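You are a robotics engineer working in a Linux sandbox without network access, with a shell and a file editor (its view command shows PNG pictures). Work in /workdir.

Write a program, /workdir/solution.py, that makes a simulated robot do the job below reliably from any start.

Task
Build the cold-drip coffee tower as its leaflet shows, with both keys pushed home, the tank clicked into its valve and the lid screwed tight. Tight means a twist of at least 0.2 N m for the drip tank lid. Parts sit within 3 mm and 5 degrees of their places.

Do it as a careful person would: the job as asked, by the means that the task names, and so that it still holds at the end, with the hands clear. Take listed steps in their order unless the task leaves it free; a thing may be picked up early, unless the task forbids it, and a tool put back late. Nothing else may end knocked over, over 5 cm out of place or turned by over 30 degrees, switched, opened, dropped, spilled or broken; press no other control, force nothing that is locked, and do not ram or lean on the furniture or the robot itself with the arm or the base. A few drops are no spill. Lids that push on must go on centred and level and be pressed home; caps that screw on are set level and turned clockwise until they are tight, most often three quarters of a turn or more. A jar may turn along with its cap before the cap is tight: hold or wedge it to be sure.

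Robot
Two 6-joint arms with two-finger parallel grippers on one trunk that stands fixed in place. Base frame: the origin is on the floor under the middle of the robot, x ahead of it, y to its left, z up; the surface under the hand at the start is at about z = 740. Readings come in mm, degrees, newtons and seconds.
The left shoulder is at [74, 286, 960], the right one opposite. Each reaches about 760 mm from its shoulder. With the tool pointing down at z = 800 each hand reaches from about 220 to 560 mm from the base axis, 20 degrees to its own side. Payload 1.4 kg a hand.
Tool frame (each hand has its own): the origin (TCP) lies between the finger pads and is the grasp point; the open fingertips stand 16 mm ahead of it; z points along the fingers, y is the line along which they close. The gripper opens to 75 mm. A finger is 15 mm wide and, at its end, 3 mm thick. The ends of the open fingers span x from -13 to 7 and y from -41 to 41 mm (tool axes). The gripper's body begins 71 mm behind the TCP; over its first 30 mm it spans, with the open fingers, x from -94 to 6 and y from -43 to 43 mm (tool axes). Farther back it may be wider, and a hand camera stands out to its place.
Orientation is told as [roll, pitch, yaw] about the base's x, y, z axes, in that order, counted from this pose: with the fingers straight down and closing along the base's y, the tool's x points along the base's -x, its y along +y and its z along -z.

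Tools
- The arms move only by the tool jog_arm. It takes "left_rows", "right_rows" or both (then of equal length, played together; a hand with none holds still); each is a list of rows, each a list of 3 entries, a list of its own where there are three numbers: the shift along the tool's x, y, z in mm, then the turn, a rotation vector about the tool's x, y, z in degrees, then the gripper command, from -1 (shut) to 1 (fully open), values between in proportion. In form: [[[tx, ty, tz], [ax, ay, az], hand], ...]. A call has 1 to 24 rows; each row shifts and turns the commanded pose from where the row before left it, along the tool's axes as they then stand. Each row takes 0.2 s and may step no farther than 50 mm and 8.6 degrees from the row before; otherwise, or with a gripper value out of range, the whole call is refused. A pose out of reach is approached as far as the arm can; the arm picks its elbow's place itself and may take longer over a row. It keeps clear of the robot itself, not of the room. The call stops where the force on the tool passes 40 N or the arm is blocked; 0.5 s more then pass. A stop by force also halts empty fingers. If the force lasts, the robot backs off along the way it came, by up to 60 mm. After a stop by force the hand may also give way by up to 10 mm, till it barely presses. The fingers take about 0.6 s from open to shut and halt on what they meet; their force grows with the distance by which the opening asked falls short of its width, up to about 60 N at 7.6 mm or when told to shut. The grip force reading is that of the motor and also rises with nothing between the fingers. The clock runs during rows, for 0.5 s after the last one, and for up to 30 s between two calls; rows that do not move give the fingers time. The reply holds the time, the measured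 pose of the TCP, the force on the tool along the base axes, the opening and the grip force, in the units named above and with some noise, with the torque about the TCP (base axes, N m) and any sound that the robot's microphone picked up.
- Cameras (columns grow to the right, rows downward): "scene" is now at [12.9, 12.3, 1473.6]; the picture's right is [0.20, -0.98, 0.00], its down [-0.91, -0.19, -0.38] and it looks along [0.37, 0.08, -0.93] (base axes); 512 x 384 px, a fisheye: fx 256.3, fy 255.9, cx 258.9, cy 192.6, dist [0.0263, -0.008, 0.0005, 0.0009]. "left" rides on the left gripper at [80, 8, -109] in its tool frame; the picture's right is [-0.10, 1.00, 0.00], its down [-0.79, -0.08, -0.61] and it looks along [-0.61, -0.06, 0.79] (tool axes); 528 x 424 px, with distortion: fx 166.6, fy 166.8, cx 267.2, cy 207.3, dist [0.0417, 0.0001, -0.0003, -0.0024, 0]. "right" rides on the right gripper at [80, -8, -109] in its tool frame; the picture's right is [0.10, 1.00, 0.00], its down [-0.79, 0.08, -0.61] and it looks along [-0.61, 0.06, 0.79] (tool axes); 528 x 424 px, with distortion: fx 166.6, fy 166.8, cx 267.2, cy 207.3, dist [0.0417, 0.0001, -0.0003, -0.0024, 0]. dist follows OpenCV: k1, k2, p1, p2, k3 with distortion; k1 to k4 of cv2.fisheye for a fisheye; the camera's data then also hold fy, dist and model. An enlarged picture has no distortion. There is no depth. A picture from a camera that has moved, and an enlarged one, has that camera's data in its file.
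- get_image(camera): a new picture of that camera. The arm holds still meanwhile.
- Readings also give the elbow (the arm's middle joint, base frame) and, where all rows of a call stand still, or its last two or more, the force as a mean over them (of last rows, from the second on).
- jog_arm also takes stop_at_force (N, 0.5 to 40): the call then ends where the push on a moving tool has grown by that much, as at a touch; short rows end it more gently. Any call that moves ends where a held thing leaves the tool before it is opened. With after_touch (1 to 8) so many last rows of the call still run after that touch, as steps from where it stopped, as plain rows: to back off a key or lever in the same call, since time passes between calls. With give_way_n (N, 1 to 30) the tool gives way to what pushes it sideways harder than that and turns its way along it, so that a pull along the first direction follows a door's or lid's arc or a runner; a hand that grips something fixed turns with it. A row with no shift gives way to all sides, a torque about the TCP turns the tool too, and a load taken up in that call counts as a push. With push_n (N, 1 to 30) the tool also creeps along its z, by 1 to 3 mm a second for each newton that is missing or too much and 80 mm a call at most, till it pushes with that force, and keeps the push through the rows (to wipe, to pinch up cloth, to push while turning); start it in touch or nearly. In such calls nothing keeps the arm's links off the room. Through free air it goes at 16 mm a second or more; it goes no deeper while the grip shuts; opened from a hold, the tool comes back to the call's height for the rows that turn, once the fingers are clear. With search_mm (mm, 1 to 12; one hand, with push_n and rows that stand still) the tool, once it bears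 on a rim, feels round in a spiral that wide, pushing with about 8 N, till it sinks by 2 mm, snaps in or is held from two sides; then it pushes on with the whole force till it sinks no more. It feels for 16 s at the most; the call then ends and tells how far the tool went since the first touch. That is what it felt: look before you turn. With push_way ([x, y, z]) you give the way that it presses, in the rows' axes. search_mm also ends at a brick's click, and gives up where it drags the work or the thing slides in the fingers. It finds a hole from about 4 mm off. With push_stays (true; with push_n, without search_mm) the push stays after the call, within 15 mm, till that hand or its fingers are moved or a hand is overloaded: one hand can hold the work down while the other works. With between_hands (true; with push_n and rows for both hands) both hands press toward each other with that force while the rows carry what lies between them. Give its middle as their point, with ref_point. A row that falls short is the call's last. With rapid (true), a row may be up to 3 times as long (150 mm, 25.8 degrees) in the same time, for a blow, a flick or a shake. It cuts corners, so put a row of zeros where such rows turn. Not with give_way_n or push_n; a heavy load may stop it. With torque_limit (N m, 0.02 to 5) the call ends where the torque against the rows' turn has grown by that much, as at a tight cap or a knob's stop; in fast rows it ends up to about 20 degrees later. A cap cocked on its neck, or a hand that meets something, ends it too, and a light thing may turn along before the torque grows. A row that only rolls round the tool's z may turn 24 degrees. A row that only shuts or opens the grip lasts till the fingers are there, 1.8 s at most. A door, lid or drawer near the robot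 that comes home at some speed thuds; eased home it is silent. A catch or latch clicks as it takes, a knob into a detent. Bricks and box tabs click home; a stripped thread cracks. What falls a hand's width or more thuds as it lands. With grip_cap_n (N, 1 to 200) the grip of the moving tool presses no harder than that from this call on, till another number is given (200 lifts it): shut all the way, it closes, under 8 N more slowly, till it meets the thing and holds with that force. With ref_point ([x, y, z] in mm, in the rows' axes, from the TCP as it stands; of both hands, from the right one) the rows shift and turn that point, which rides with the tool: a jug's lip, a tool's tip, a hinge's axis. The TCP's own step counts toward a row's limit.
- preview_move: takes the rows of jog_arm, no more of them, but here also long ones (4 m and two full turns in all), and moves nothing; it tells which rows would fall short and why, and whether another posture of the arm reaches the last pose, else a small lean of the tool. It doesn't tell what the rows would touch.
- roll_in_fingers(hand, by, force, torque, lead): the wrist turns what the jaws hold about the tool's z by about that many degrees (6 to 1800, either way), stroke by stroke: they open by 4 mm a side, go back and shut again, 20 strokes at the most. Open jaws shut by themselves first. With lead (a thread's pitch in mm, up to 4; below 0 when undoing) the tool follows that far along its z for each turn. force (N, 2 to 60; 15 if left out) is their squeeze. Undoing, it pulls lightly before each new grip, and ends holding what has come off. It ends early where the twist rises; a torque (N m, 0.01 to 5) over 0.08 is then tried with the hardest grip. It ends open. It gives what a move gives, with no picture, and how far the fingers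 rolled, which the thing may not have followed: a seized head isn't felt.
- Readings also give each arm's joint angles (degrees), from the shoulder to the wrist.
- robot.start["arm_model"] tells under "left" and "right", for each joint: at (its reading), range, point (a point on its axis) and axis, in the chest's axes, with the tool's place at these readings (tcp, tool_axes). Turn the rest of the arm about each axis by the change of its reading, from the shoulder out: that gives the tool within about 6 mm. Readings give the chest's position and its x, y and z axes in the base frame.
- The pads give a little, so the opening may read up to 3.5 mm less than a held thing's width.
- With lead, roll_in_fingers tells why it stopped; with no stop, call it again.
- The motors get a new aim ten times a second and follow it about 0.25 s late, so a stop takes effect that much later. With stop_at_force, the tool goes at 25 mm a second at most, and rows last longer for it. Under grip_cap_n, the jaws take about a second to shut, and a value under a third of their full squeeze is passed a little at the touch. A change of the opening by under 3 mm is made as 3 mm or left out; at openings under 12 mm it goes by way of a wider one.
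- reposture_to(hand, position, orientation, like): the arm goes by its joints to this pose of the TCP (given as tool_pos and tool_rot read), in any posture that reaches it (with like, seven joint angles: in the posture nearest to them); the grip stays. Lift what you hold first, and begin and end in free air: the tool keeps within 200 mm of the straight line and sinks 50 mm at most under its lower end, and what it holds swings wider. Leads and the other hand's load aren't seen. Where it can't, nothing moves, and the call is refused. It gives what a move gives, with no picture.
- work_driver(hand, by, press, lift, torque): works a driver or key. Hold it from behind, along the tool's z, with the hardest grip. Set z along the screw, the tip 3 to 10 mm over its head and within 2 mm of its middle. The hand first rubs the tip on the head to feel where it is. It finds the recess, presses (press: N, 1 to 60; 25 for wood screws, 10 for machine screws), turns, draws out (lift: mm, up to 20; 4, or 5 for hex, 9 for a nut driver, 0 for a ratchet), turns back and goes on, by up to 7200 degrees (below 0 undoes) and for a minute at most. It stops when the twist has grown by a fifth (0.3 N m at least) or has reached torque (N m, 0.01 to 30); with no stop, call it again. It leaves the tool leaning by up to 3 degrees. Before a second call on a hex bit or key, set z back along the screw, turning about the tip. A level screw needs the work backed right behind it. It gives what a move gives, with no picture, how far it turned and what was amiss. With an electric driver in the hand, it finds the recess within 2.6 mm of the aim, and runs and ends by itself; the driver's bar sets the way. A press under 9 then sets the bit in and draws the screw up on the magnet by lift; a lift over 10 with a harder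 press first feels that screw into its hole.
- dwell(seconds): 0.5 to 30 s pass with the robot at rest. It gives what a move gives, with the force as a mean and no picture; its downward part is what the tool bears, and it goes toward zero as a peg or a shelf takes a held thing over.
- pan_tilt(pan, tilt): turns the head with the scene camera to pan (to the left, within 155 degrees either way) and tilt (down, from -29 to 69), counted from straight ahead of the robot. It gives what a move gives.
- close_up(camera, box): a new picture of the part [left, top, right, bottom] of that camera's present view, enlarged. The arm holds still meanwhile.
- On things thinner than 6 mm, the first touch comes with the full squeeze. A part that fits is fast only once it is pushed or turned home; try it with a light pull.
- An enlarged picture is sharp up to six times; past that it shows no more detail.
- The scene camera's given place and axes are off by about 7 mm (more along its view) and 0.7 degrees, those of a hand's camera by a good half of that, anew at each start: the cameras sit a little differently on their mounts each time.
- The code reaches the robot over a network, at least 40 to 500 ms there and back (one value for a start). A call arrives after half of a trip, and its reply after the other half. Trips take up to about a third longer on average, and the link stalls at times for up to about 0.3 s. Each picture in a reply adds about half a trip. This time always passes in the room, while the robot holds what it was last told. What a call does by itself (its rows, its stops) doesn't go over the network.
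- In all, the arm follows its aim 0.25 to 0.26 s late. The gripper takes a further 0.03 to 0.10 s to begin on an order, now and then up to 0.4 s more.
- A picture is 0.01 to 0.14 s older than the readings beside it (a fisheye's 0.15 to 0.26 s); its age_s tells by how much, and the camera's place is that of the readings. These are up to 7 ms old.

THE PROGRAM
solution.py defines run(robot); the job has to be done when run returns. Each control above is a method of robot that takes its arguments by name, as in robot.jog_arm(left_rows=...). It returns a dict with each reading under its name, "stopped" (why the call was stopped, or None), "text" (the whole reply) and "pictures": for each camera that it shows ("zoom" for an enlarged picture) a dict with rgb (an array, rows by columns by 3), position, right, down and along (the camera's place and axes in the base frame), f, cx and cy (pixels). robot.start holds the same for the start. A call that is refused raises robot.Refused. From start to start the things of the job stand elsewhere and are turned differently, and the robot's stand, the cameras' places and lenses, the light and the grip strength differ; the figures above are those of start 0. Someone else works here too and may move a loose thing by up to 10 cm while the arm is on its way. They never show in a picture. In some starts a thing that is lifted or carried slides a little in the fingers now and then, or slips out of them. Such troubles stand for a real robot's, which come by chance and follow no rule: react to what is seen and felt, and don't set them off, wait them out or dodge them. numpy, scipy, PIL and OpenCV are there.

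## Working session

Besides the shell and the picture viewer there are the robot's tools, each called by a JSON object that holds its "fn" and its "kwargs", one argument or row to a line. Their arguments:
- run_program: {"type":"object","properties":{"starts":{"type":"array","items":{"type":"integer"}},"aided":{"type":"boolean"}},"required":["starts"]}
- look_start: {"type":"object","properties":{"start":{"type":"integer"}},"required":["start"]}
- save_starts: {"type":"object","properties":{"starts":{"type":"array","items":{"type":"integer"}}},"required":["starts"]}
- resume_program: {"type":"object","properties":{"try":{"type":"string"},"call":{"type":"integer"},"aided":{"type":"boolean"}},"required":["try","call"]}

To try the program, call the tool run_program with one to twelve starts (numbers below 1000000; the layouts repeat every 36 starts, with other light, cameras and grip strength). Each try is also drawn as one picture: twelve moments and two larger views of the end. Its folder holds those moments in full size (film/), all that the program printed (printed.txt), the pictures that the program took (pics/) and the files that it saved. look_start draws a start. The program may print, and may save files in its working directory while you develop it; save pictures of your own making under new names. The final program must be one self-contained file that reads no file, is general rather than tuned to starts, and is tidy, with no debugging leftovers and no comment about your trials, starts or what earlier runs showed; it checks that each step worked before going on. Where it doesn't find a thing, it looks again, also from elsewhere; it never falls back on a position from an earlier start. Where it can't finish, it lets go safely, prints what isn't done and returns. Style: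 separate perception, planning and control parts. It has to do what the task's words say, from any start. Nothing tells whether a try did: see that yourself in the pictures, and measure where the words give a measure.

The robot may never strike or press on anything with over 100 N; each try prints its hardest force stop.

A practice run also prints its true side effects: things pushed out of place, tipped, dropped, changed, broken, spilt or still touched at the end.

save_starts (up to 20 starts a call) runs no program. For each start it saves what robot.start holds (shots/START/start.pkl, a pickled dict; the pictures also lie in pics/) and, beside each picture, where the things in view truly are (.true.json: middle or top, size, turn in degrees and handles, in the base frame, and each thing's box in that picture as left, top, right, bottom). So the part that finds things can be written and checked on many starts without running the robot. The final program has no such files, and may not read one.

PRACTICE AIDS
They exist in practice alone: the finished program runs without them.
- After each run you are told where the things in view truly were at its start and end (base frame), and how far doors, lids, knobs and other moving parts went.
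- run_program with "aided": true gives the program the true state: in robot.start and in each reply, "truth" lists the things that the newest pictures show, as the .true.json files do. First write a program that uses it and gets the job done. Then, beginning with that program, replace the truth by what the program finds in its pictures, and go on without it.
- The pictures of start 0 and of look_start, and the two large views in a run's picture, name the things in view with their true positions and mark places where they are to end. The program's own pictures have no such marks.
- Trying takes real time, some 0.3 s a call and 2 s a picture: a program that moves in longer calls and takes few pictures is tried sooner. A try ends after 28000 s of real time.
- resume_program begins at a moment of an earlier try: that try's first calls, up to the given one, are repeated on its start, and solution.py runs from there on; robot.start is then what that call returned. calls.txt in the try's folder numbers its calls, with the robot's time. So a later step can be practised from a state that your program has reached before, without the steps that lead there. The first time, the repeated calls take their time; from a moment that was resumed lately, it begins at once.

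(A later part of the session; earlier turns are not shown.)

View /tmp/m.png

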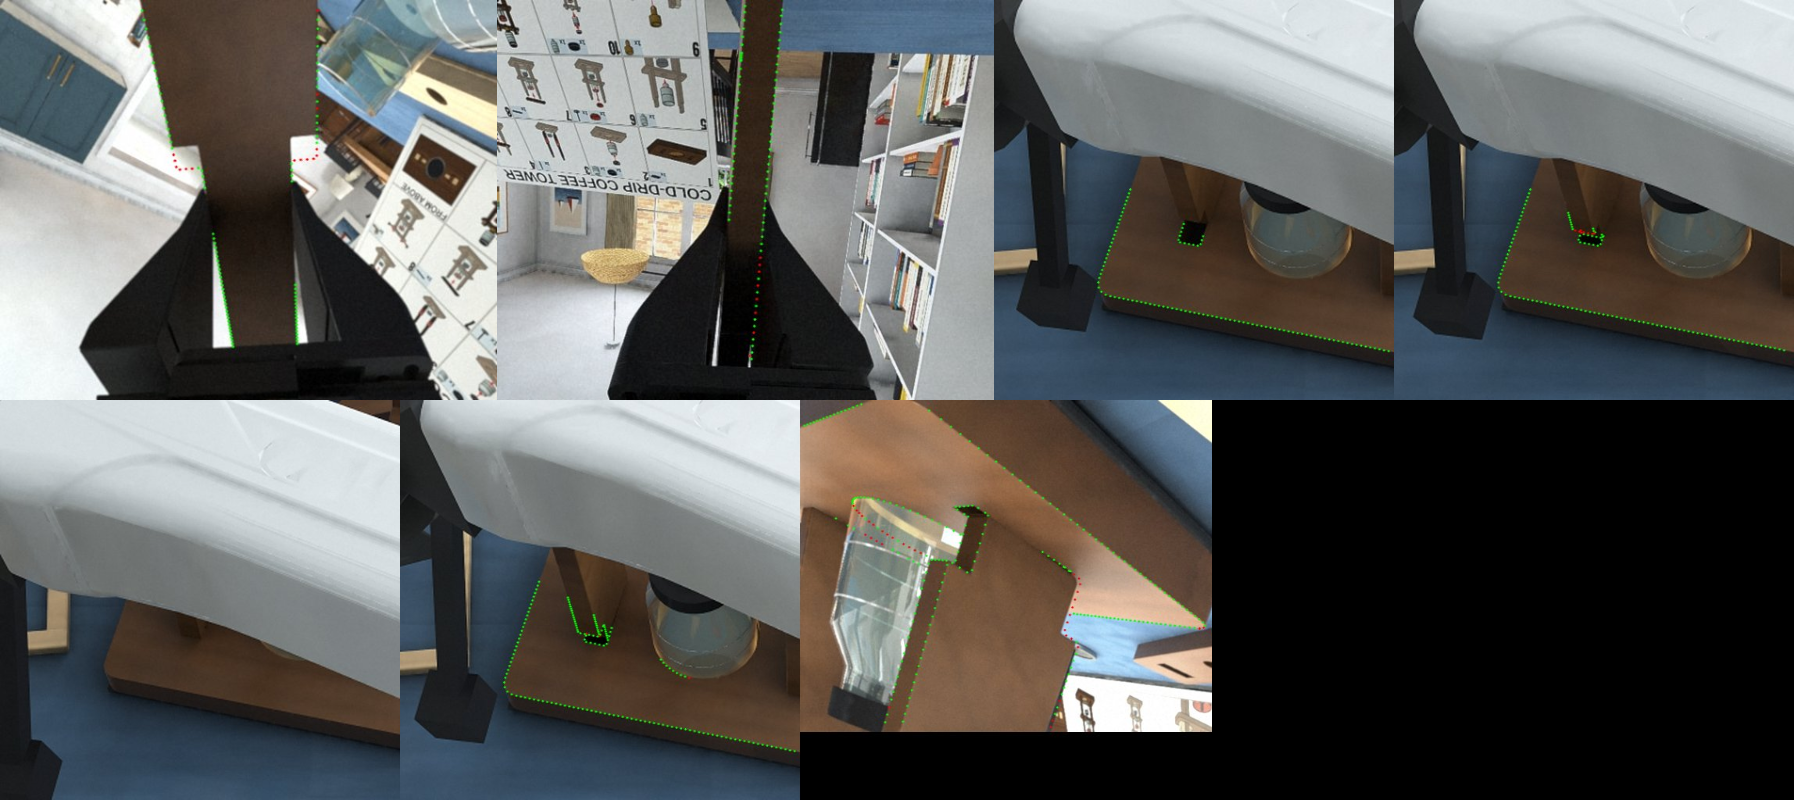

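```bash
cd /workdir; cat src/50_space.py src/55_grasps.py
```

```text
# =============================================================================
# Planning: free room and routes
# =============================================================================

def gap_between(pose_a, a, pose_b, b, enough=40.0):
    """The room between two shapes, negative where they overlap, and told only up to enough."""
    link, gap = pose_b.inv() @ pose_a, enough
    if b.distance(link(a.middle)) - a.radius < enough:
        for points, shape in ((link(a.cloud), b), (link.local(b.cloud), a)):
            points = points[(np.abs(points - shape.middle) < shape.half + max(gap, 0.0)).all(1)]
            if len(points):
                gap = min(gap, shape.distance(points).min())
    return gap


def hand_pieces(side, tool, opening):
    """The palm and the fingers at a pose of the tool, as (pose, shape)."""
    return [(tool, PALMS[side])] + [(tool @ Pose(Y * sign * opening / 2), shape) for sign, shape in zip((1, -1), FINGERS)]


def arm_pieces(arm, q, opening):
    return hand_pieces(arm.side, arm.place(q), opening) + list(zip(arm.limb_poses(q), LIMBS))


def backed(tool, distance):
    return tool @ Pose(-Z * distance)


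def posture_cost(q):
    return max(0.0, 18 - joint_room(q)) / 6 + max(0.0, -q[1]) / 12 + (np.abs(q[3:] - (0, 90, 0)) / 110).sum() ** 2 / 2


class Space:
    """The room that an arm has while everything else stands still.

    Gaps are told less what each piece needs for itself: the palm needs more than a fingertip.
    """

    PALM_NEEDS, LIMB_NEEDS, TIP_SPARES = 3.0, 4.0, 3.0

    def __init__(self, scene, arm, without=(), extra=(), enough=40.0, height_counts=1.0):
        self.scene, self.arm, self.enough, self.height_counts = scene, arm, enough, height_counts
        left_out = arm.bodies() + scene.carried(arm.tool) + list(without)
        self.things = [(b.world(), b.shape) for b in scene.bodies() if b not in left_out] + list(extra)
        self.middles = np.array([pose(shape.middle) for pose, shape in self.things])
        self.axes = np.array([pose.R for pose, _ in self.things])
        self.halves = np.array([shape.half for _, shape in self.things])

    def gap_of(self, pose, shape, enough, spare=0.0):
        """The gap round one shape; spare is added to its height over the table and the clutter."""
        points = pose(shape.cloud) + Z * spare
        gap = min(enough, (points[:, 2].min() - TABLE) * self.height_counts)
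        if self.scene.clutter is not None:
            gap = min(gap, self.scene.clutter.gap(points))
        offsets = pose(shape.middle) - self.middles
        turns = np.abs(pose.R.T @ self.axes)
        bounds = np.maximum((np.abs((offsets[:, None] @ self.axes)[:, 0]) - self.halves - shape.half @ turns).max(1),
                            (np.abs(offsets @ pose.R) - shape.half - (turns @ self.halves[..., None])[..., 0]).max(1))
        for k in np.argsort(bounds):
            if bounds[k] >= gap or gap < 0:
                break
            if self.things[k][1] is not TRUNK or shape not in LIMBS[:2]:
                gap = min(gap, gap_between(pose, shape, *self.things[k], gap))
        return gap

    def gap(self, q, opening, load=()):
        """The least gap of the arm at these angles; load lists (pose in the tool, shape) of what it holds."""
        if joint_room(q) < 2 or q[1] < -22:
            return -99.0
        tool, limbs = self.arm.place(q), self.arm.limb_poses(q)
        palm, *fingers = hand_pieces(self.arm.side, tool, opening)
        checks = [(*palm, 0.0, self.PALM_NEEDS)] + [(*finger, self.TIP_SPARES, 0.0) for finger in fingers]
        checks += [(tool @ pose, shape, 0.0, 0.0) for pose, shape in load]
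        checks += [(pose, shape, 0.0, self.LIMB_NEEDS) for pose, shape in zip(limbs, LIMBS)]
        gap = gap_between(*palm, limbs[0], LIMBS[0], self.enough)
        for pose, shape, spare, needs in checks:
            if gap < 0:
                break
            gap = min(gap, self.gap_of(pose, shape, gap + needs, spare) - needs)
        return gap

    def gap_along(self, poses, opening, load=()):
        gap = self.enough
        for pose in poses:
            if gap >= 0:
                gap = min(gap, self.gap(self.arm.solve(pose), opening, load))
        return gap


class Router:
    """Finds ways through joint space for an arm with what it now holds."""

    LEVERS = np.array([9.0, 9.0, 8.0, 6.0, 4.5, 3.0])
    WANTED_GAP = 22.0

    def __init__(self, scene, arm, opening):
        self.arm, self.opening, self.space = arm, opening, Space(scene, arm, height_counts=0.35)
        self.load = [(arm.tool.pose.inv() @ p.world(), p.shape) for p in scene.carried(arm.tool)]
        self.random = np.random.default_rng(0)
        self.ends, self.wanted = [], self.WANTED_GAP

    def length(self, a, b):
        return np.linalg.norm((a - b) * self.LEVERS, axis=-1)

    def gap(self, q):
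        return self.space.gap(q, self.opening, self.load)

    def needed(self, q):
        """The gap to keep: close to the ends of a route, little more than they have themselves."""
        return min([self.wanted] + [gap - 1.5 + 0.06 * self.length(q, end) for end, gap in self.ends])

    def advance(self, a, b, limit=1e9):
        """How far the straight way from a to b is free, as the last angles on it."""
        total, done, last = max(self.length(a, b), 1e-6), 0.0, a
        step = 8.0
        while done < min(total, limit):
            done = min(done + step, total)
            q = a + (b - a) * (done / total)
            gap = self.gap(q)
            if gap < self.needed(q):
                break
            last, step = q, max(7.0, 1.2 * gap)
        return b if last is not a and self.length(last, b) < 1e-6 else last

    def route(self, start, goal):
        """The corners of a free way from start to goal."""
        self.ends = [(q, self.gap(q)) for q in (start, goal)]
        if self.ends[1][1] < -50:
            raise Trouble('a pose is out of reach')
        for self.wanted, tries in ((self.WANTED_GAP, 120), (10.0, 400)):
            path = [start, goal] if self.advance(start, goal) is goal else self.connect(start, goal, tries)
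            if path:
                return self.shorten(path)
        raise Trouble('there is no free way for the %s arm' % self.arm.name)

    def sample(self, start, goal):
        """Angles near those on the straight way, more often with the hand raised than lowered."""
        q = start + (goal - start) * self.random.choice([0, 1, self.random.random()])
        scale = self.random.choice([0.3, 1.0, 2.0])
        raised = self.arm.solve(self.arm.place(q).shifted(self.random.normal((-20, 0, 70), 50) * scale))
        q = q if joint_room(raised) < 2 else raised
        return np.clip(q + self.random.normal(0, (8, 5, 6, 12, 12, 15)) * scale, JOINT_LOW + 3, JOINT_HIGH - 3)

    def connect(self, start, goal, tries):
        """Grows a tree from each end till they meet."""
        trees = [[[start]], [[goal]]]
        for turn in range(tries):
            target, branches = self.sample(start, goal), []
            for tree, limit in ((trees[turn % 2], 260.0), (trees[1 - turn % 2], 1e9)):
                branch = min(tree, key=lambda b: self.length(b[-1], target))
                reached = self.advance(branch[-1], target, limit)
                if reached is branch[-1]:
                    break
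                tree.append(branch + [reached])
                branches.append(tree[-1])
                if len(branches) == 2 and reached is target:
                    path = branches[0] + branches[1][-2::-1]
                    return path if turn % 2 == 0 else path[::-1]
                target = reached
        return None

    def shorten(self, path):
        for _ in range(2 if len(path) > 2 else 0):
            path = [a + (b - a) * share for a, b in zip(path, path[1:]) for share in (0, 0.5)] + path[-1:]
            k = 0
            while k < len(path) - 2:
                for far in range(len(path) - 1, k + 1, -1):
                    if self.advance(path[k], path[far]) is path[far]:
                        del path[k + 1:far]
                        break
                k += 1
            path = path[::-1]
        return path

    def steps(self, path):
        """The way in steps of one row each: short ones where there is little room, and at the corners."""
        steps = []
        for a, b in zip(path, path[1:]):
            total, done = self.length(a, b), 0.0
            while done < total:
                gap = self.gap(a + (b - a) * (done / total))
                done = min(total, done + float(np.clip(min(1.5 * gap, 12 + 0.5 * min(done, total - done)), 9, 42)))
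                steps.append(a + (b - a) * (done / total))
        return steps


def viewpoints(arm, target, distances, count):
    """Angles of an arm, at random, at which its camera has a point in clear view beside the fingers."""
    found = []
    limits = [distances, (-120, 120), (12, 80), (-3, 20), (-25, 25), (-35, 35)]
    for distance, heading, dip, ahead, aside, roll in np.random.default_rng(2).uniform(*zip(*limits), (count, 6)):
        looking = rz(heading) @ ry(dip - 90) @ DOWN @ rz(roll)
        R = looking @ rx(aside) @ ry(ahead)
        q = arm.solve(Pose(target - looking[:, 2] * distance - R @ arm.lens, R))
        if joint_room(q) > 6 and q[1] > -12:
            found.append(q)
    return found


def calibration_tour(scene, arm, count):
    """Postures as unlike as can be, from all of which the arm's camera sees the base."""
    space, target = Space(scene, arm, enough=60.0), scene.base.world()(24 * Z)
    choices = [q for q in viewpoints(arm, target, (230, 400), 900) if q[2] < 140 and space.gap(q, OPEN) > 55]
    choices = np.array([q for q in choices if arm.place(q)(arm.lens)[2] > 880])
    chosen = [int(np.argmin(np.abs(choices - np.median(choices, axis=0)).sum(1)))]
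    while len(chosen) < min(count, len(choices)):
        chosen.append(int(np.linalg.norm(choices[:, None] - choices[chosen], axis=2).min(1).argmax()))
    tour = [choices[chosen.pop(0)]]
    while chosen:
        tour.append(choices[chosen.pop(int(np.argmin(np.abs(choices[chosen] - tour[-1]).sum(1))))])
    return tour


def lookout(scene, arm, points, eyes, extra=()):
    """Angles at which an arm's camera sees these points best, and from another side than these eyes do.

    It keeps clear of the extra (pose, shape) as well.
    """
    target, options = points.mean(0), []
    blockers = [b for b in scene.bodies() if b not in arm.bodies() and not b.shape.glass]
    for q in viewpoints(arm, target, (170, 300), 1500):
        eye = arm.place(q)(arm.lens)
        sight = unit(target - eye)
        alike = max([abs(sight @ unit(target - other)) for other in eyes], default=0.0)
        options.append((norm(target - eye) / 100 + 2 * alike ** 2 + 2 * abs(sight[2] + 0.45) + posture_cost(q) / 3, q, eye))
    space, best = Space(scene, arm, extra=extra), (math.inf, None)
    for cost, q, eye in sorted(options, key=lambda o: o[0])[:150]:
        if cost < best[0] and space.gap(q, OPEN) > 30:
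            cost += 6 * np.any([hidden(body, eye, points, -0.5) for body in blockers], axis=0).mean()
            best = min(best, (cost, q), key=lambda b: b[0])
    return best[1]


# =============================================================================
# Planning: grasps
# =============================================================================

class Grasp:
    """A pose of the tool in a part's axes, the width that it closes on, and how poor a hold it gives."""

    def __init__(self, pose, width, cost=0.0):
        self.pose, self.width, self.cost, self.spare = pose, width, cost, OPEN
        self.hand = np.vstack([at(shape.corners) for at, shape in hand_pieces(1, Pose(), width)])

    def opening(self, spare):
        return min(OPEN, self.width + min(spare, self.spare))


def pinch(centre, closing, approach, width, bite, cost):
    """The grasp that has the point centre between the fingers, so far ahead of the TCP."""
    R = np.c_[np.cross(closing, approach), closing, approach]
    return Grasp(Pose(np.asarray(centre, float) - R[:, 2] * bite, R), width, cost + 0.12 * max(bite, 0))


def tip_pinch(floor, closing, down, lean, width, cost, spare=OPEN):
    """A grasp that leans about its closing axis, with the fingertips just short of the point floor."""
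    grasp = pinch(floor, closing, rot(closing * lean) @ down, width, 0, cost + min(1.0, (lean / 40) ** 2))
    tips = grasp.pose(FINGERS[0].corners[FINGERS[0].corners[:, 2] > 0] * (1, 0, 1))
    deepest = tips[np.argsort(-tips @ down)[:4]].mean(0)
    grasp.spare = spare
    grasp.pose.p += floor - deepest - down * ((tips @ down).max() - deepest @ down + 0.3)
    return grasp


def round_grasps(width, heights, best_tilt=20):
    tilts = [-45, -30, -15, 0, 15, 30, 45, 54, 62, 70, 80, 90, 105, 120, 135, 150, 180, -150, -135, -105, -90, -75]
    return [pinch(Z * height, Y, ry(-tilt) @ -Z, width, bite, 0.3 * rank + min(2.0, (wrap(tilt - best_tilt) / 70) ** 2))
            for rank, height in enumerate(heights) for tilt in tilts for bite in (0, 5, 9)]


def upright_grasps():
    grasps = []
    for sign, lean, height in itertools.product((1, -1), (0, 15, -15, 30, -30), (70, 100, 138, 155, 175, 200, 225)):
        cost = abs(height - 120) / 60
        grasps.append(tip_pinch(np.array([0, 6, height]), sign * X, Y, lean, 56 if height < 121 else 36, cost + 2))
        if height > 121:
            grasps.append(tip_pinch(np.array([0, 13, height]), sign * X, Y, lean, 36, cost))
    for sign, lean, height in itertools.product((1, -1), (0, 30, 45, 60), (70, 100, 150, 190)):
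        grasps.append(pinch((0, 0, height), sign * Y, ry(lean) @ X, 12, 0, abs(height - 100) / 60))
    return grasps


def shelf_grasps(width):
    grasps = [tip_pinch(X * place, Y, -Z, lean, width, 1 + abs(place) / 35)
              for place in (0, 25, -25, 50, -50, 72, -72) for lean in (0, 15, -15, 30, -30, 42, -42)]
    grasps += [tip_pinch(Z - X * place, Y, -Z, -lean, width, place / 35) for place in (22, 35, 50, 65) for lean in (60, 75, 88)]
    for sign, slant in itertools.product((1, -1), (0, 20, -20, 40, -40)):
        grasps += [pinch((place, 13 - width / 2, 5), sign * Z, rz(slant) @ Y, 10, 0, abs(slant) / 60 + abs(place) / 50)
                   for place in (0, 20, -20)]
        grasps.append(pinch((84, 0, 5), sign * Z, rz(slant) @ -X, 10, 0, 2.5))
    return grasps


def slot_grasps():
    """Grasps of a shelf with one finger in a slot and the other on the end beyond it."""
    return [tip_pinch(np.array([77.2, 0, 1.5]), sign * X, -Z, -lean, 25.5, 5, spare=8)
            for sign in (1, -1) for lean in (15, 30, 42, 52)]


def key_grasps():
    grasps = []
    for sign, lean in itertools.product((1, -1), (-30, -15, 0, 15, 30, 42, 52, 65, 80)):
        ahead = 4 * sind(lean)
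        grasps.append(tip_pinch(np.array([14, -sign * ahead, 9.2]), sign * X, -Z, -lean, 14, 1.5))
        grasps.append(tip_pinch(np.array([14 + sign * ahead, 0, 3]), sign * Y, -Z, -lean, 16, 0))
< truncated lines 308-355 >
...sts the shifts from that place through which the part must be free to go.
    """

    STANDOFF, LEAST_GAP = 55.0, 1.5

    def __init__(self, scene, part, pose, carry=(), spares=(20, 12, 7), seat=None):
        self.part, self.carry, self.spares, self.seat = part, carry, spares, seat
        self.poses = [pose @ turn for turn in symmetries(part.name)]
        moving = scene.carried(part) + [body for arm in scene.arms for body in arm.bodies()]
        self.spaces = {arm: Space(scene, arm, moving, enough=10.0) for arm in scene.arms}
        self.reached, self.checked = {}, {}

    def reachable(self, arm, grasp):
        """The holds that the arm's joints allow, cheapest first."""
        if (arm, grasp) not in self.reached:
            holds = []
            for pose in self.poses:
                tool = pose @ grasp.pose
                if tool.R[2, 2] < 0.35 and tool.p[2] + (grasp.hand @ tool.R[2]).min() > TABLE - 1:
                    q = arm.solve(tool)
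                    if joint_room(q) > 3:
                        holds.append(Hold(arm, grasp, pose, posture_cost(q)))
            self.reached[arm, grasp] = sorted(holds, key=lambda h: h.cost)
        return self.reached[arm, grasp]

    def bound(self, arm, grasp):
        return min((hold.cost for hold in self.reachable(arm, grasp)), default=math.inf)

    def hold(self, arm, grasp):
        """The cheapest hold that is free of everything, or None."""
        if (arm, grasp) not in self.checked:
            best = None
            for hold in self.reachable(arm, grasp):
                if best is not None and best.cost <= hold.cost + 0.2:
                    break
                hold = Hold(arm, grasp, hold.pose, hold.cost)
                if self.check(hold) and (best is None or hold.cost < best.cost):
                    best = hold
            self.checked[arm, grasp] = best
        return self.checked[arm, grasp]

    def check(self, hold):
        """Whether there is room for a hold; settles its opening, its way in and its cost."""
        space, hold.seat = self.spaces[hold.arm], self.seat
        gap = space.gap_along([hold.tool.shifted(shift) for shift in [0 * Z, *self.carry]], hold.grasp.width)
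        if gap < self.LEAST_GAP:
            return False
        options = []
        for rank, spare in enumerate(self.spares):
            opening = hold.grasp.opening(spare)
            for away in (-hold.tool.R[:, 2], unit(Z - hold.tool.R[:, 2]), Z):
                if abs(away @ hold.tool.R[:, 1]) < 0.05 and away @ hold.tool.R[:, 2] < -0.3:
                    way = [hold.tool.shifted(away * self.STANDOFF * share) for share in (0, 1, 0.3, 0.6)]
                    room = min(gap, space.gap_along(way, opening))
                    if room >= self.LEAST_GAP:
                        options.append((tight_cost(room) + 0.7 * rank, opening, away))
                        break
            if options and options[-1][0] < 0.7 * (rank + 1) + tight_cost(gap):
                break
        if options:
            cost, hold.opening, hold.away = min(options, key=lambda o: o[0])
            hold.cost += cost
        return bool(options)


def table_site(scene, part, pose):
    return Site(scene, part, pose, [Z * 15, Z * 35])


def seat_site(scene, part, seat):
    place, back = scene.base.world() @ seat.pose, -scene.base.world().R @ seat.way
    carry = np.linspace(seat.depth + 20 - seat.short, 0, 2 + int(seat.depth / 40), endpoint=False)
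    return Site(scene, part, place.shifted(back * seat.short), [back * d for d in carry], (12, 7, 4), seat)


class Purpose:
    """What a part is fetched for: the sites where it may go, and the arms and grasps that will do."""

    def __init__(self, sites, arms, grasps):
        self.sites, self.arms, self.grasps = sites, arms, grasps

    def accepts(self, grasp):
        """Whether a grasp comes at the part's axis about as one of those does that will do."""
        return any(abs(angle_between(g.pose.R[:, 2], Z) - angle_between(grasp.pose.R[:, 2], Z)) < 12 for g in self.grasps)

    def bound(self, arm, grasp):
        return min((site.bound(arm, grasp) for site in self.sites), default=0.0) + grasp.cost

    def hold(self, arm, grasp):
        """The best hold at any of the sites, or None."""
        holds = [site.hold(arm, grasp) for site in self.sites] if self.sites else [Hold(arm, grasp, Pose(), 0.0)]
        return min((h for h in holds if h is not None and arm in self.arms), key=lambda h: h.cost, default=None)

    def ways(self, site=None, enough=1):
        """The cheapest (cost, arm, grasp) that will do, and that can take the part from a site if one is given."""
        bounds = [(self.bound(arm, grasp), arm, grasp) for arm in self.arms for grasp in self.grasps]
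        bounds = [(cost + (site.bound(arm, grasp) if site else 0), arm, grasp)
                  for cost, arm, grasp in bounds if cost < math.inf]
        found = []
        for bound, arm, grasp in sorted(bounds, key=lambda b: b[0]):
            if bound == math.inf or len(found) >= enough and bound > found[enough - 1][0] - 0.2:
                break
            first = site.hold(arm, grasp) if site else Hold(arm, grasp, Pose(), 0.0)
            last = first and self.hold(arm, grasp)
            if last:
                found = sorted(found + [(first.cost + last.cost + grasp.cost, arm, grasp)], key=lambda f: f[0])
        return found[:enough]


class Meeting:
    """Finds where one arm can hold a part out for the other hand to work on."""

    def __init__(self, scene, part, holder):
        self.scene, self.part, self.holder, self.guest = scene, part, holder, scene.other(holder)
        self.moving = scene.carried(part) + [body for arm in scene.arms for body in arm.bodies()]
        random = np.random.default_rng(1)
        self.offers = []
        for roll, pitch, yaw, *place in random.uniform((-180, -110, -110, 300, -200, 820),
                                                       (180, 5, 50, 520, 200, 1020), (2500, 6)):
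            tool = Pose(place, tool_axes(0, pitch, yaw * holder.side) @ rz(roll))
            q = holder.solve(tool)
            if joint_room(q) > 8 and q[1] > -15:
                self.offers.append((posture_cost(q) + (tool.p[2] - 820) / 120, q, tool))

    def hands_gap(self, grasp, poses, opening):
        """The gap between the holder's hand and the guest's at these poses (in the part's axes)."""
        gap = 10.0
        for pose, own in itertools.product(poses, hand_pieces(self.holder.side, grasp.pose, grasp.opening(12))):
            for piece in hand_pieces(self.guest.side, pose, opening) if gap > 0 else ():
                gap = gap_between(*own, *piece, gap)
        return gap

    def arrange(self, grasp, poses, opening, preference=lambda pose: 0.0):
        """The best (cost, holder's angles) at which the guest can go through these poses, or None."""
        options, in_tool = [], grasp.pose.inv()
        for cost, q, tool in self.offers:
            pose = tool @ in_tool
            cost += preference(pose)
            for step in poses:
                angles = self.guest.solve(pose @ step) if cost < math.inf else None
                cost = cost + posture_cost(angles) / len(poses) if joint_room(angles) > 5 else math.inf
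            if cost < math.inf:
                options.append((cost, q, pose))
        alone = Space(self.scene, self.holder, self.moving, enough=21.0)
        load = [(in_tool @ self.part.world().inv() @ p.world(), p.shape) for p in self.scene.carried(self.part)]
        for cost, q, pose in sorted(options, key=lambda o: o[0])[:60]:
            leaving = [backed(pose @ grasp.pose, Site.STANDOFF)]
            if alone.gap(q, grasp.width, load) > 20 and alone.gap_along(leaving, grasp.opening(12)) > 12:
                beside = Space(self.scene, self.guest, self.moving, arm_pieces(self.holder, q, 0)[3:], 16.0)
                if beside.gap_along([pose @ step for step in poses], opening) > 15:
                    return cost, q
        return None


class Planner:
    """Plans how a part gets into a hand that can use it: straight off the table, by a handover or by a stopover.

    Holders, below, are lists of (cost, arm, grasp).
    """

    def __init__(self, scene, part, purpose):
        self.scene, self.part, self.purpose = scene, part, purpose
        self.changes = (self.handover, self.stopover)[::1 if COLOURS[part.name] == 'wood' else -1]

    def pick(self):
        """The best hold with which to take the part off the table."""
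        if not self.purpose.ways():
            raise Trouble('no hand can bring the %s to its place' % self.part.name)
        site = table_site(self.scene, self.part, self.part.world())
        for _, arm, grasp in self.purpose.ways(site):
            return site.hold(arm, grasp)
        return self.any_pick(site)

    def any_pick(self, site=None):
        """A hold with which to take the part off the table on its way to a better one."""
        site = site or table_site(self.scene, self.part, self.part.world())
        holders = Purpose([], [a for a in self.scene.arms if a.held is None], GRASPS[self.part.name]).ways(site, 30)
        if not holders:
            raise Trouble('the %s is out of reach' % self.part.name)
        for change in self.changes:
            found = change(holders)
            if found:
                return site.hold(*found[0][1:])
        return site.hold(*holders[0][1:])

    def handover(self, holders):
        """The holder, its angles for the handover and the taker's grasp, or None."""
        options = []
        for taker in self.purpose.arms:
            givers = [holder for holder in holders if holder[1] is not taker]
            if taker.held is not None or not givers:
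                continue
            meeting = Meeting(self.scene, self.part, givers[0][1])
            for cost, _, wanted in Purpose(self.purpose.sites, [taker], self.purpose.grasps).ways(enough=12):
                for turn in symmetries(self.part.name)[::3 if self.part.shape.round else 1]:
                    take = Grasp(turn @ wanted.pose, wanted.width, wanted.cost)
                    options += [(cost + giver[0], meeting, giver, take) for giver in givers]
        best, tried = None, 0
        for cost, meeting, giver, take in sorted(options, key=lambda o: o[0])[:1500]:
            if tried > 40 or best and (tried > 12 or cost + 3 > best[0]):
                break
            grasp, opening = giver[2], take.opening(20)
            poses = [backed(take.pose, distance) for distance in (0, Site.STANDOFF, 25)]
            leaving = [grasp.pose @ backed(grasp.pose, d).inv() @ take.pose for d in (25, Site.STANDOFF)]
            gap = meeting.hands_gap(grasp, poses + leaving, opening)
            if gap > 5:
                tried += 1
                found = meeting.arrange(grasp, poses[:2], opening)
                if found and (best is None or cost + tight_cost(gap) + found[0] < best[0]):
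                    best = (cost + tight_cost(gap) + found[0], giver, found[1], take)
        return best and best[1:]

    def stopover(self, holders, onward=True):
        """The holder and its hold for setting the part down where it can be taken for its purpose, or None."""
        ways = self.purpose.ways(enough=16) if onward else []
        best, tried = None, 0
        for cost, pose in self.bare_places()[:150]:
            if tried > (6 if best else 25):
                break
            site = table_site(self.scene, self.part, pose)
            hopes = [[h for h in group if site.reachable(*h[1:])] for group in (ways, holders)]
            if hopes[1] and (hopes[0] or not onward):
                tried += 1
                take = next((h for h in hopes[0] if site.hold(*h[1:])), None)
                put = next((h for h in hopes[1] if site.hold(*h[1:])), None) if take or not onward else None
                if put:
                    cost += sum(h[0] + site.hold(*h[1:]).cost for h in (take, put) if h)
                    if best is None or cost < best[0]:
                        best = (cost, put, site.hold(*put[1:]))
        return best and best[1:]

    def bare_places(self):
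        """(cost, pose) for the part on bare table before the robot, the roomier first."""
        part = self.part
        others = [(p.world(), p.shape) for p in self.scene.parts if p not in self.scene.carried(part)]
        rest, places = RESTS[part.name][0], []
        turns = [0] if part.shape.round and rest is STANDING else range(0, 360 if part.name in ('key', 'tank') else 180, 45)
        for x, y, yaw in itertools.product(range(230, 560, 30), range(-270, 271, 30), turns):
            pose = resting(part.shape, rz(yaw) @ rest, x, y)
            points = pose(part.shape.cloud[::4])
            room = self.scene.clutter.free_table(points)
            for at, shape in others:
                if room > 15 and norm(at(shape.middle) - points.mean(0)) < shape.radius + part.shape.radius + 60:
                    room = min(room, shape.distance(at.local(points)).min())
            if room > 15:
                places.append((max(0.0, 60 - room) / 15 + math.hypot(x - 330, y) / 150, pose))
        return sorted(places, key=lambda p: p[0])


def shut_in(scene, steps):
    """The loose parts that no hand could take once the tower stands as high as it will when their turn comes."""
    loose, found = {part: part.pose for part in scene.loose()}, []
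    waiting = list(loose)
    for seats in steps:
        parts = [part for part in waiting if part.name == seats[0].kind]
        for part in parts + [part for part in waiting if part.name == 'lid' and seats[0].kind == 'tank']:
            if not Purpose([], scene.arms, GRASPS[part.name]).ways(table_site(scene, part, part.pose)):
                found.append(part)
        for part, seat in zip(parts, [seat for seat in seats if seat.part is None]):
            part.pose = scene.base.world() @ seat.pose
    for part, pose in loose.items():
        part.pose = pose
    return found


def screwing_place(scene, tank, grasp, sweep):
    """The angles of the arm that holds the tank, and the pose of the other hand on the lid, in the tank's axes,
    from which that hand can turn by the sweep either way."""
    meeting, options = Meeting(scene, tank, scene.holder(tank)), []
    for heading in range(0, 360, 45):
        middle = lid_seat().pose @ Pose(R=rz(heading)) @ grasp.pose
        poses = [middle @ Pose(R=rz(angle)) for angle in np.linspace(-sweep, sweep, 5)] + [backed(middle, Site.STANDOFF)]
        own = Grasp(tank.pose.inv(), 58)
        gap = meeting.hands_gap(own, poses, OPEN)
        found = gap > 4 and meeting.arrange(own, poses, OPEN, lambda pose: 4 * (1 - pose.R[2, 2]) if pose.R[2, 2] > 0.5 else math.inf)
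        if found:
            options.append((found[0] + tight_cost(gap), found[1], middle))
    if not options:
        raise Trouble('the hands cannot meet to screw the lid on')
    return min(options, key=lambda o: o[0])[1:]
```

```bash
cd /workdir; cat src/45_find.py; sed -n 70,128p src/55_grasps.py
```

```text
# =============================================================================
# Perception: finding things on the table
# =============================================================================

TABLE_COLOUR = np.array([80.0, 130.0, 175.0])


class TableMap(View):
    """Pictures from one viewpoint, redrawn as by a camera there that looks straight down."""

    SCALE = 0.9
    FAR, NEAR, LEFT, RIGHT = 880.0, 130.0, 660.0, -680.0

    def __init__(self, views):
        self.views, self.eye = views, views[0].camera.world().p
        ys, xs = np.meshgrid(np.arange(self.LEFT, self.RIGHT, -self.SCALE), np.arange(self.FAR, self.NEAR, -self.SCALE))
        self.spots = np.dstack([xs, ys, np.full_like(xs, TABLE)])
        total, weight = np.zeros(self.spots.shape, np.float32), np.zeros(xs.shape, np.float32)
        for view in views:
            at = np.float32(view.project(self.spots))
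            share = np.clip(np.minimum(at, view.size - 1 - at).min(2) / 20, 0, 1).astype(np.float32) * view.f ** 2
            share *= view.camera.world().local(self.spots)[..., 2] > 25
            tile = np.float32(cv2.remap(view.rgb, at[..., 0], at[..., 1], cv2.INTER_LINEAR)) + 1
            both = (share > 0) & (weight > 0)
            if both.sum() > 500:
                tile *= np.median(total[both] / weight[both, None] / tile[both], axis=0)
            total += tile * share[..., None]
            weight += share
        self.covered = weight > 0
        rgb = total / np.maximum(weight, 1e-6)[..., None]
        blue = (rgb[..., 2] > 1.3 * rgb[..., 0]) & (rgb[..., 2] > 70)
        if blue.sum() > 500:
            rgb *= TABLE_COLOUR / np.median(rgb[blue], axis=0)
        picture = {'rgb': np.uint8(rgb.clip(0, 255)), 'f': (self.eye[2] - TABLE) / self.SCALE,
                   'cx': (self.LEFT - self.eye[1]) / self.SCALE, 'cy': (self.FAR - self.eye[0]) / self.SCALE}
        super().__init__(picture, Frame(Pose(self.eye, np.c_[-Y, -X, -Z])))
        self.masks = self.sort_colours()
        self.table, self.foreign = self.outline()

    def sort_colours(self):
        red, green, blue = cv2.split(np.log(cv2.GaussianBlur(np.float32(self.rgb), (0, 0), 1.2) + 4))
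        warmth, tint, light = red - blue, green - (red + blue) / 2, np.exp(green)
        masks = {'wood': (warmth > 0.05) & (warmth < 1.1) & (np.abs(tint) < 0.2) & (light < 160),
                 'red': (warmth > 0.5) & (tint < -0.2),
                 'brass': (warmth > 0.4) & (tint > 0.25),
                 'black': (warmth < 0.05) & (light < 72),
                 'pale': (np.abs(warmth) < 0.42) & (light > 125),
                 'blue': (warmth < -0.6) & (light > 60)}
        masks['steel'] = masks['black'] | (np.abs(warmth + 0.25) < 0.3)
        plain, teal = np.float32(masks['blue']), green - blue
        usual = cv2.blur(teal * plain, (151, 151)) / np.maximum(cv2.blur(plain, (151, 151)), 1e-3)
        masks['glass'] = closed((teal > np.minimum(usual + 0.03, -0.2)) & (light > 60), 11)
        return {name: mask & self.covered for name, mask in masks.items()}

    def outline(self):
        """Masks of the table top and of the big pale things on it."""
        table, foreign = np.zeros((2, *self.covered.shape), np.uint8)
        patches = [c for c in outlines(opened(self.masks['blue'], 21)) if cv2.contourArea(c) > 8000]
        if patches:
            cv2.fillConvexPoly(table, cv2.convexHull(np.vstack(patches)), 1)
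        _, labels = cv2.connectedComponents(np.uint8(~closed(self.masks['pale'], 7) & self.covered))
        enclosed = labels != np.bincount(labels[self.masks['blue']], minlength=1).argmax()
        for contour in outlines(opened(closed(enclosed & self.covered, 15), 81)):
            cv2.fillConvexPoly(foreign, cv2.convexHull(contour), 1)
        return table > 0, foreign > 0

    def lookup(self, image, pixels):
        at = np.rint(pixels).astype(int)
        return image[at[..., 1].clip(0, self.size[1] - 1), at[..., 0].clip(0, self.size[0] - 1)]

    def scan(self, kind, rest, taken, near=None):
        """The likeliest poses of a part that rests so, best first; taken masks what is spoken for."""
        shape = SHAPES[kind]
        mask = self.masks[COLOURS[kind]] & ~taken
        pitch = 4.0 if shape.radius > 80 else 2.5
        upright_round = shape.round and abs(rest[2, 2]) > 0.99
        span = 180 if COLOURS[kind] == 'wood' and kind != 'upright' else 360
        yaws = [0.0] if upright_round else np.arange(0, span, 4.0 if shape.radius > 80 else 10.0)
        spots = self.spots[::round(pitch / self.SCALE), ::round(pitch / self.SCALE)].reshape(-1, 3)
        spots = spots[self.lookup(self.table & ~self.foreign, self.project(spots))]
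        if near is not None:
            spots = spots[np.linalg.norm(spots[:, :2] - near[0][:2], axis=1) < near[1]]
        size = max(3, round(np.sort(np.ptp(shape.corners, axis=0))[1] / self.SCALE / 1.5))
        middles = spots + Z * (resting(shape, rest)(shape.middle)[2] - TABLE)
        density = self.lookup(cv2.blur(np.float32(mask), (size, size)), self.project(middles))
        if kind == 'key':
            density *= self.lookup(cv2.blur(np.float32(mask), (61, 61)), self.project(middles)) < 0.45
        spots = spots[density > 0.3]
        cells = np.round(spots[:, 0] / 90) * 100 + np.round(spots[:, 1] / 90)
        found, core = [], shape.core()
        for cell, yaw in itertools.product(np.unique(cells), yaws):
            here = spots[cells == cell]
            pose = resting(shape, rz(yaw) @ rest, *here[0, :2])
            shifts = here - here[0]
            share = self.lookup(mask, self.slid(pose(core), shifts)).mean(1)
            shifts, share = shifts[share > 0.55], share[share > 0.55]
            if len(shifts):
                score = self.likeness(shape, pose, shifts, 0.7 * pitch / self.SCALE) * np.minimum(share, 0.8)
                found.append((score.max(), pose.shifted(shifts[score.argmax()])))
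        best = []
        for _, pose in sorted(found, key=lambda f: -f[0])[:60]:
            if all(np.abs(pose(core) - other(core)).max() > 12 for other in best):
                best.append(pose)
        return best

    def slid(self, points, shifts):
        """The pixels of points for each of many shifts along the table."""
        return self.project(points) - shifts[:, None, 1::-1] * (self.f / (self.eye[2] - points[:, 2:]))

    def likeness(self, shape, pose, shifts, blur):
        points, tangents, _ = shape.edges(pose.local(self.eye))
        every = max(1, len(points) // 90)
        points, tangents = pose(points[::every]), tangents[::every] @ pose.R.T
        along = self.project(points + tangents) - self.project(points)
        facing = np.round(np.arctan2(along[:, 0], -along[:, 1]) / np.pi * self.DIRECTIONS).astype(int)
        at = np.rint(self.slid(points, shifts)).astype(int).clip(0, self.size - 1)
        far = self.distances()[facing % self.DIRECTIONS, at[..., 1], at[..., 0]]
        return (1 / (1 + (far / blur) ** 2)).mean(1)

    def silhouette(self, body):
        mask = np.zeros(self.covered.shape, np.uint8)
        for solid in body.shape.solids:
            if body.world()(solid.corners)[:, 2].max() < self.eye[2] - 40:
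                hull = cv2.convexHull(np.int32(self.project(body.world()(solid.corners)).clip(-4000, 4000)))
                cv2.fillConvexPoly(mask, hull, 1)
        return mask > 0

    def find(self, kind, rests, taken, blockers=(), near=None):
        """The best match for a part as (worth, pose), or (0, None)."""
        best = (0.0, None)
        for rest in rests:
            for pose in self.scan(kind, rest, taken, near)[:10 if kind == 'key' else 5]:
                ground = Frame(Pose(pose(SHAPES[kind].middle)))
                body = Frame(ground.pose.inv() @ pose, ground, SHAPES[kind])
                fit = Fit([self], [body], {ground: spread(3, 3, 4, 1, 1, 5)}, blockers).search(300).refine((3, 2, 2))
                inside, mask = self.silhouette(body), self.masks[COLOURS[kind]] & ~taken
                rim = grown(inside, 17) & ~grown(inside, 5)
                share, spill = (mask[part].sum() / (part.sum() + 1) for part in (inside, rim))
                worth = fit.support([body]) * min(1.0, share / 0.6) * (1 - spill * (0.25 if body.shape.glass else 1))
                best = max(best, (worth, body.world()), key=lambda b: b[0])
        return best


def outlines(mask):
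    return cv2.findContours(np.uint8(mask), cv2.RETR_EXTERNAL, cv2.CHAIN_APPROX_SIMPLE)[0]


def grown(mask, size):
    return cv2.dilate(np.uint8(mask), np.ones((size, size))) > 0


def closed(mask, size):
    return ~grown(~grown(mask, size), size)


def opened(mask, size):
    return ~closed(~mask, size)


class Clutter:
    """Whatever else is on the table, as areas that are taken up to some height."""

    BATTEN, LOW, MIDDLING, TALL = 8.0, 20.0, 80.0, 300.0

    def __init__(self, table_map, parts):
        masks, ahead = table_map.masks, table_map.spots[..., 0]
        explained = np.any([table_map.silhouette(p) for p in parts], axis=0)
        rack = grown(np.any([table_map.silhouette(p) for p in parts if p.name in RACKED], axis=0), 71)
        unknown = table_map.covered & ~masks['blue'] & ~masks['black'] & (ahead > ahead[table_map.table].min() + 25)
        battens = opened(unknown & rack & ~grown(explained, 5), 3)
        unknown = opened(unknown & ~rack & ~grown(explained, 11), 7)
        coloured = opened(closed(unknown & (masks['wood'] | masks['red'] | masks['brass']), 9), 21)
        big = table_map.foreign & grown(table_map.table, 3)
        tall = big & (ahead > 640)
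        tall |= unknown & (cv2.dilate(np.uint8(tall), np.ones((1, 241))) > 0)
        self.layers = [(height, cv2.distanceTransform(np.uint8(~mask), cv2.DIST_L2, 3) * TableMap.SCALE)
                       for height, mask in ((self.BATTEN, battens), (self.LOW, unknown),
                                            (self.MIDDLING, coloured | big), (self.TALL, tall))]
        self.off_table = cv2.distanceTransform(np.uint8(table_map.table), cv2.DIST_L2, 3) * TableMap.SCALE

    def cells(self, points):
        rows, columns = self.off_table.shape
        return (np.clip((TableMap.FAR - points[:, 0]) / TableMap.SCALE, 0, rows - 1).astype(int),
                np.clip((TableMap.LEFT - points[:, 1]) / TableMap.SCALE, 0, columns - 1).astype(int))

    def gap(self, points):
        cells = self.cells(points)
        return min(np.maximum(away[cells] - 1, points[:, 2] - TABLE - height).min() for height, away in self.layers)

    def free_table(self, points):
        """How much bare table there is round the spots under these points."""
        cells = self.cells(points)
        return min(away[cells].min() for away in [self.off_table] + [away for _, away in self.layers])
    grasps = []
    for sign, lean in itertools.product((1, -1), (-30, -15, 0, 15, 30, 42, 52, 65, 80)):
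        ahead = 4 * sind(lean)
        grasps.append(tip_pinch(np.array([14, -sign * ahead, 9.2]), sign * X, -Z, -lean, 14, 1.5))
        grasps.append(tip_pinch(np.array([14 + sign * ahead, 0, 3]), sign * Y, -Z, -lean, 16, 0))
    for sign, side, lean in itertools.product((1, -1), (1, -1), (0, 30)):
        grasps.append(tip_pinch(np.array([14, 8 * side, 11]), sign * Z, side * Y, -lean, 22, 2))
    return grasps


def usable(kind, grasps):
    """Those grasps in which only the pads meet the part."""
    def clear(grasp):
        pieces = hand_pieces(1, grasp.pose, grasp.width + 6)
        return all(gap_between(*piece, Pose(), SHAPES[kind], 7) > needed for piece, needed in zip(pieces, (6, 0.4, 0.4)))

    return [grasp for grasp in grasps if clear(grasp)] + (slot_grasps() if kind == 'narrow shelf' else [])


GRASPS = {kind: usable(kind, grasps) for kind, grasps in {
    'carafe': round_grasps(58, [38]), 'funnel': round_grasps(48, [13.5]), 'chamber': round_grasps(52, [62, 72]),
    'filter': round_grasps(7.8, [68], 45), 'spreader': round_grasps(56, [12.5]), 'valve': round_grasps(32, [37]),
    'tank': round_grasps(58, [45, 58], 90), 'lid': round_grasps(58, [7.5, 9.5], 0), 'upright': upright_grasps(),
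    'wide shelf': shelf_grasps(58), 'narrow shelf': shelf_grasps(44), 'key': key_grasps()}.items()}
FROM_THE_SIDE = [grasp for grasp in GRASPS['tank'] if abs(grasp.pose.R[2, 2]) < 0.3]
FROM_THE_TOP = [grasp for grasp in GRASPS['lid'] if grasp.pose.R[2, 2] < -0.999]

# The open fingers astride a key's head and its upright, just over the shank, in the axes of the key when it is home.
ASTRIDE = [tip_pinch(np.array([10, -sign * 3 * sind(lean), 11]), sign * X, -Z, -lean, 46, 0, spare=8)
           for sign in (1, -1) for lean in (-15, 0, 15, 30, 42, 52, 60)]


# =============================================================================
# Planning: getting a part into a hand that can use it
# =============================================================================

class Hold:
    """An arm holding a part at some pose; away is the direction in which the open hand comes and goes."""

    def __init__(self, arm, grasp, pose, cost):
        self.arm, self.grasp, self.pose, self.cost = arm, grasp, pose, cost
        self.tool = pose @ grasp.pose
        self.away, self.opening, self.seat = -self.tool.R[:, 2], grasp.opening(20), None


def tight_cost(gap):
    return max(0.0, 9 - gap) / 3


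class Site:
    """A place where a part is taken or set down, and the best hold there for each arm and grasp.

    carry lists the shifts from that place through which the part must be free to go.
    """

    STANDOFF, LEAST_GAP = 55.0, 1.5

    def __init__(self, scene, part, pose, carry=(), spares=(20, 12, 7), seat=None):
        self.part, self.carry, self.spares, self.seat = part, carry, spares, seat
```

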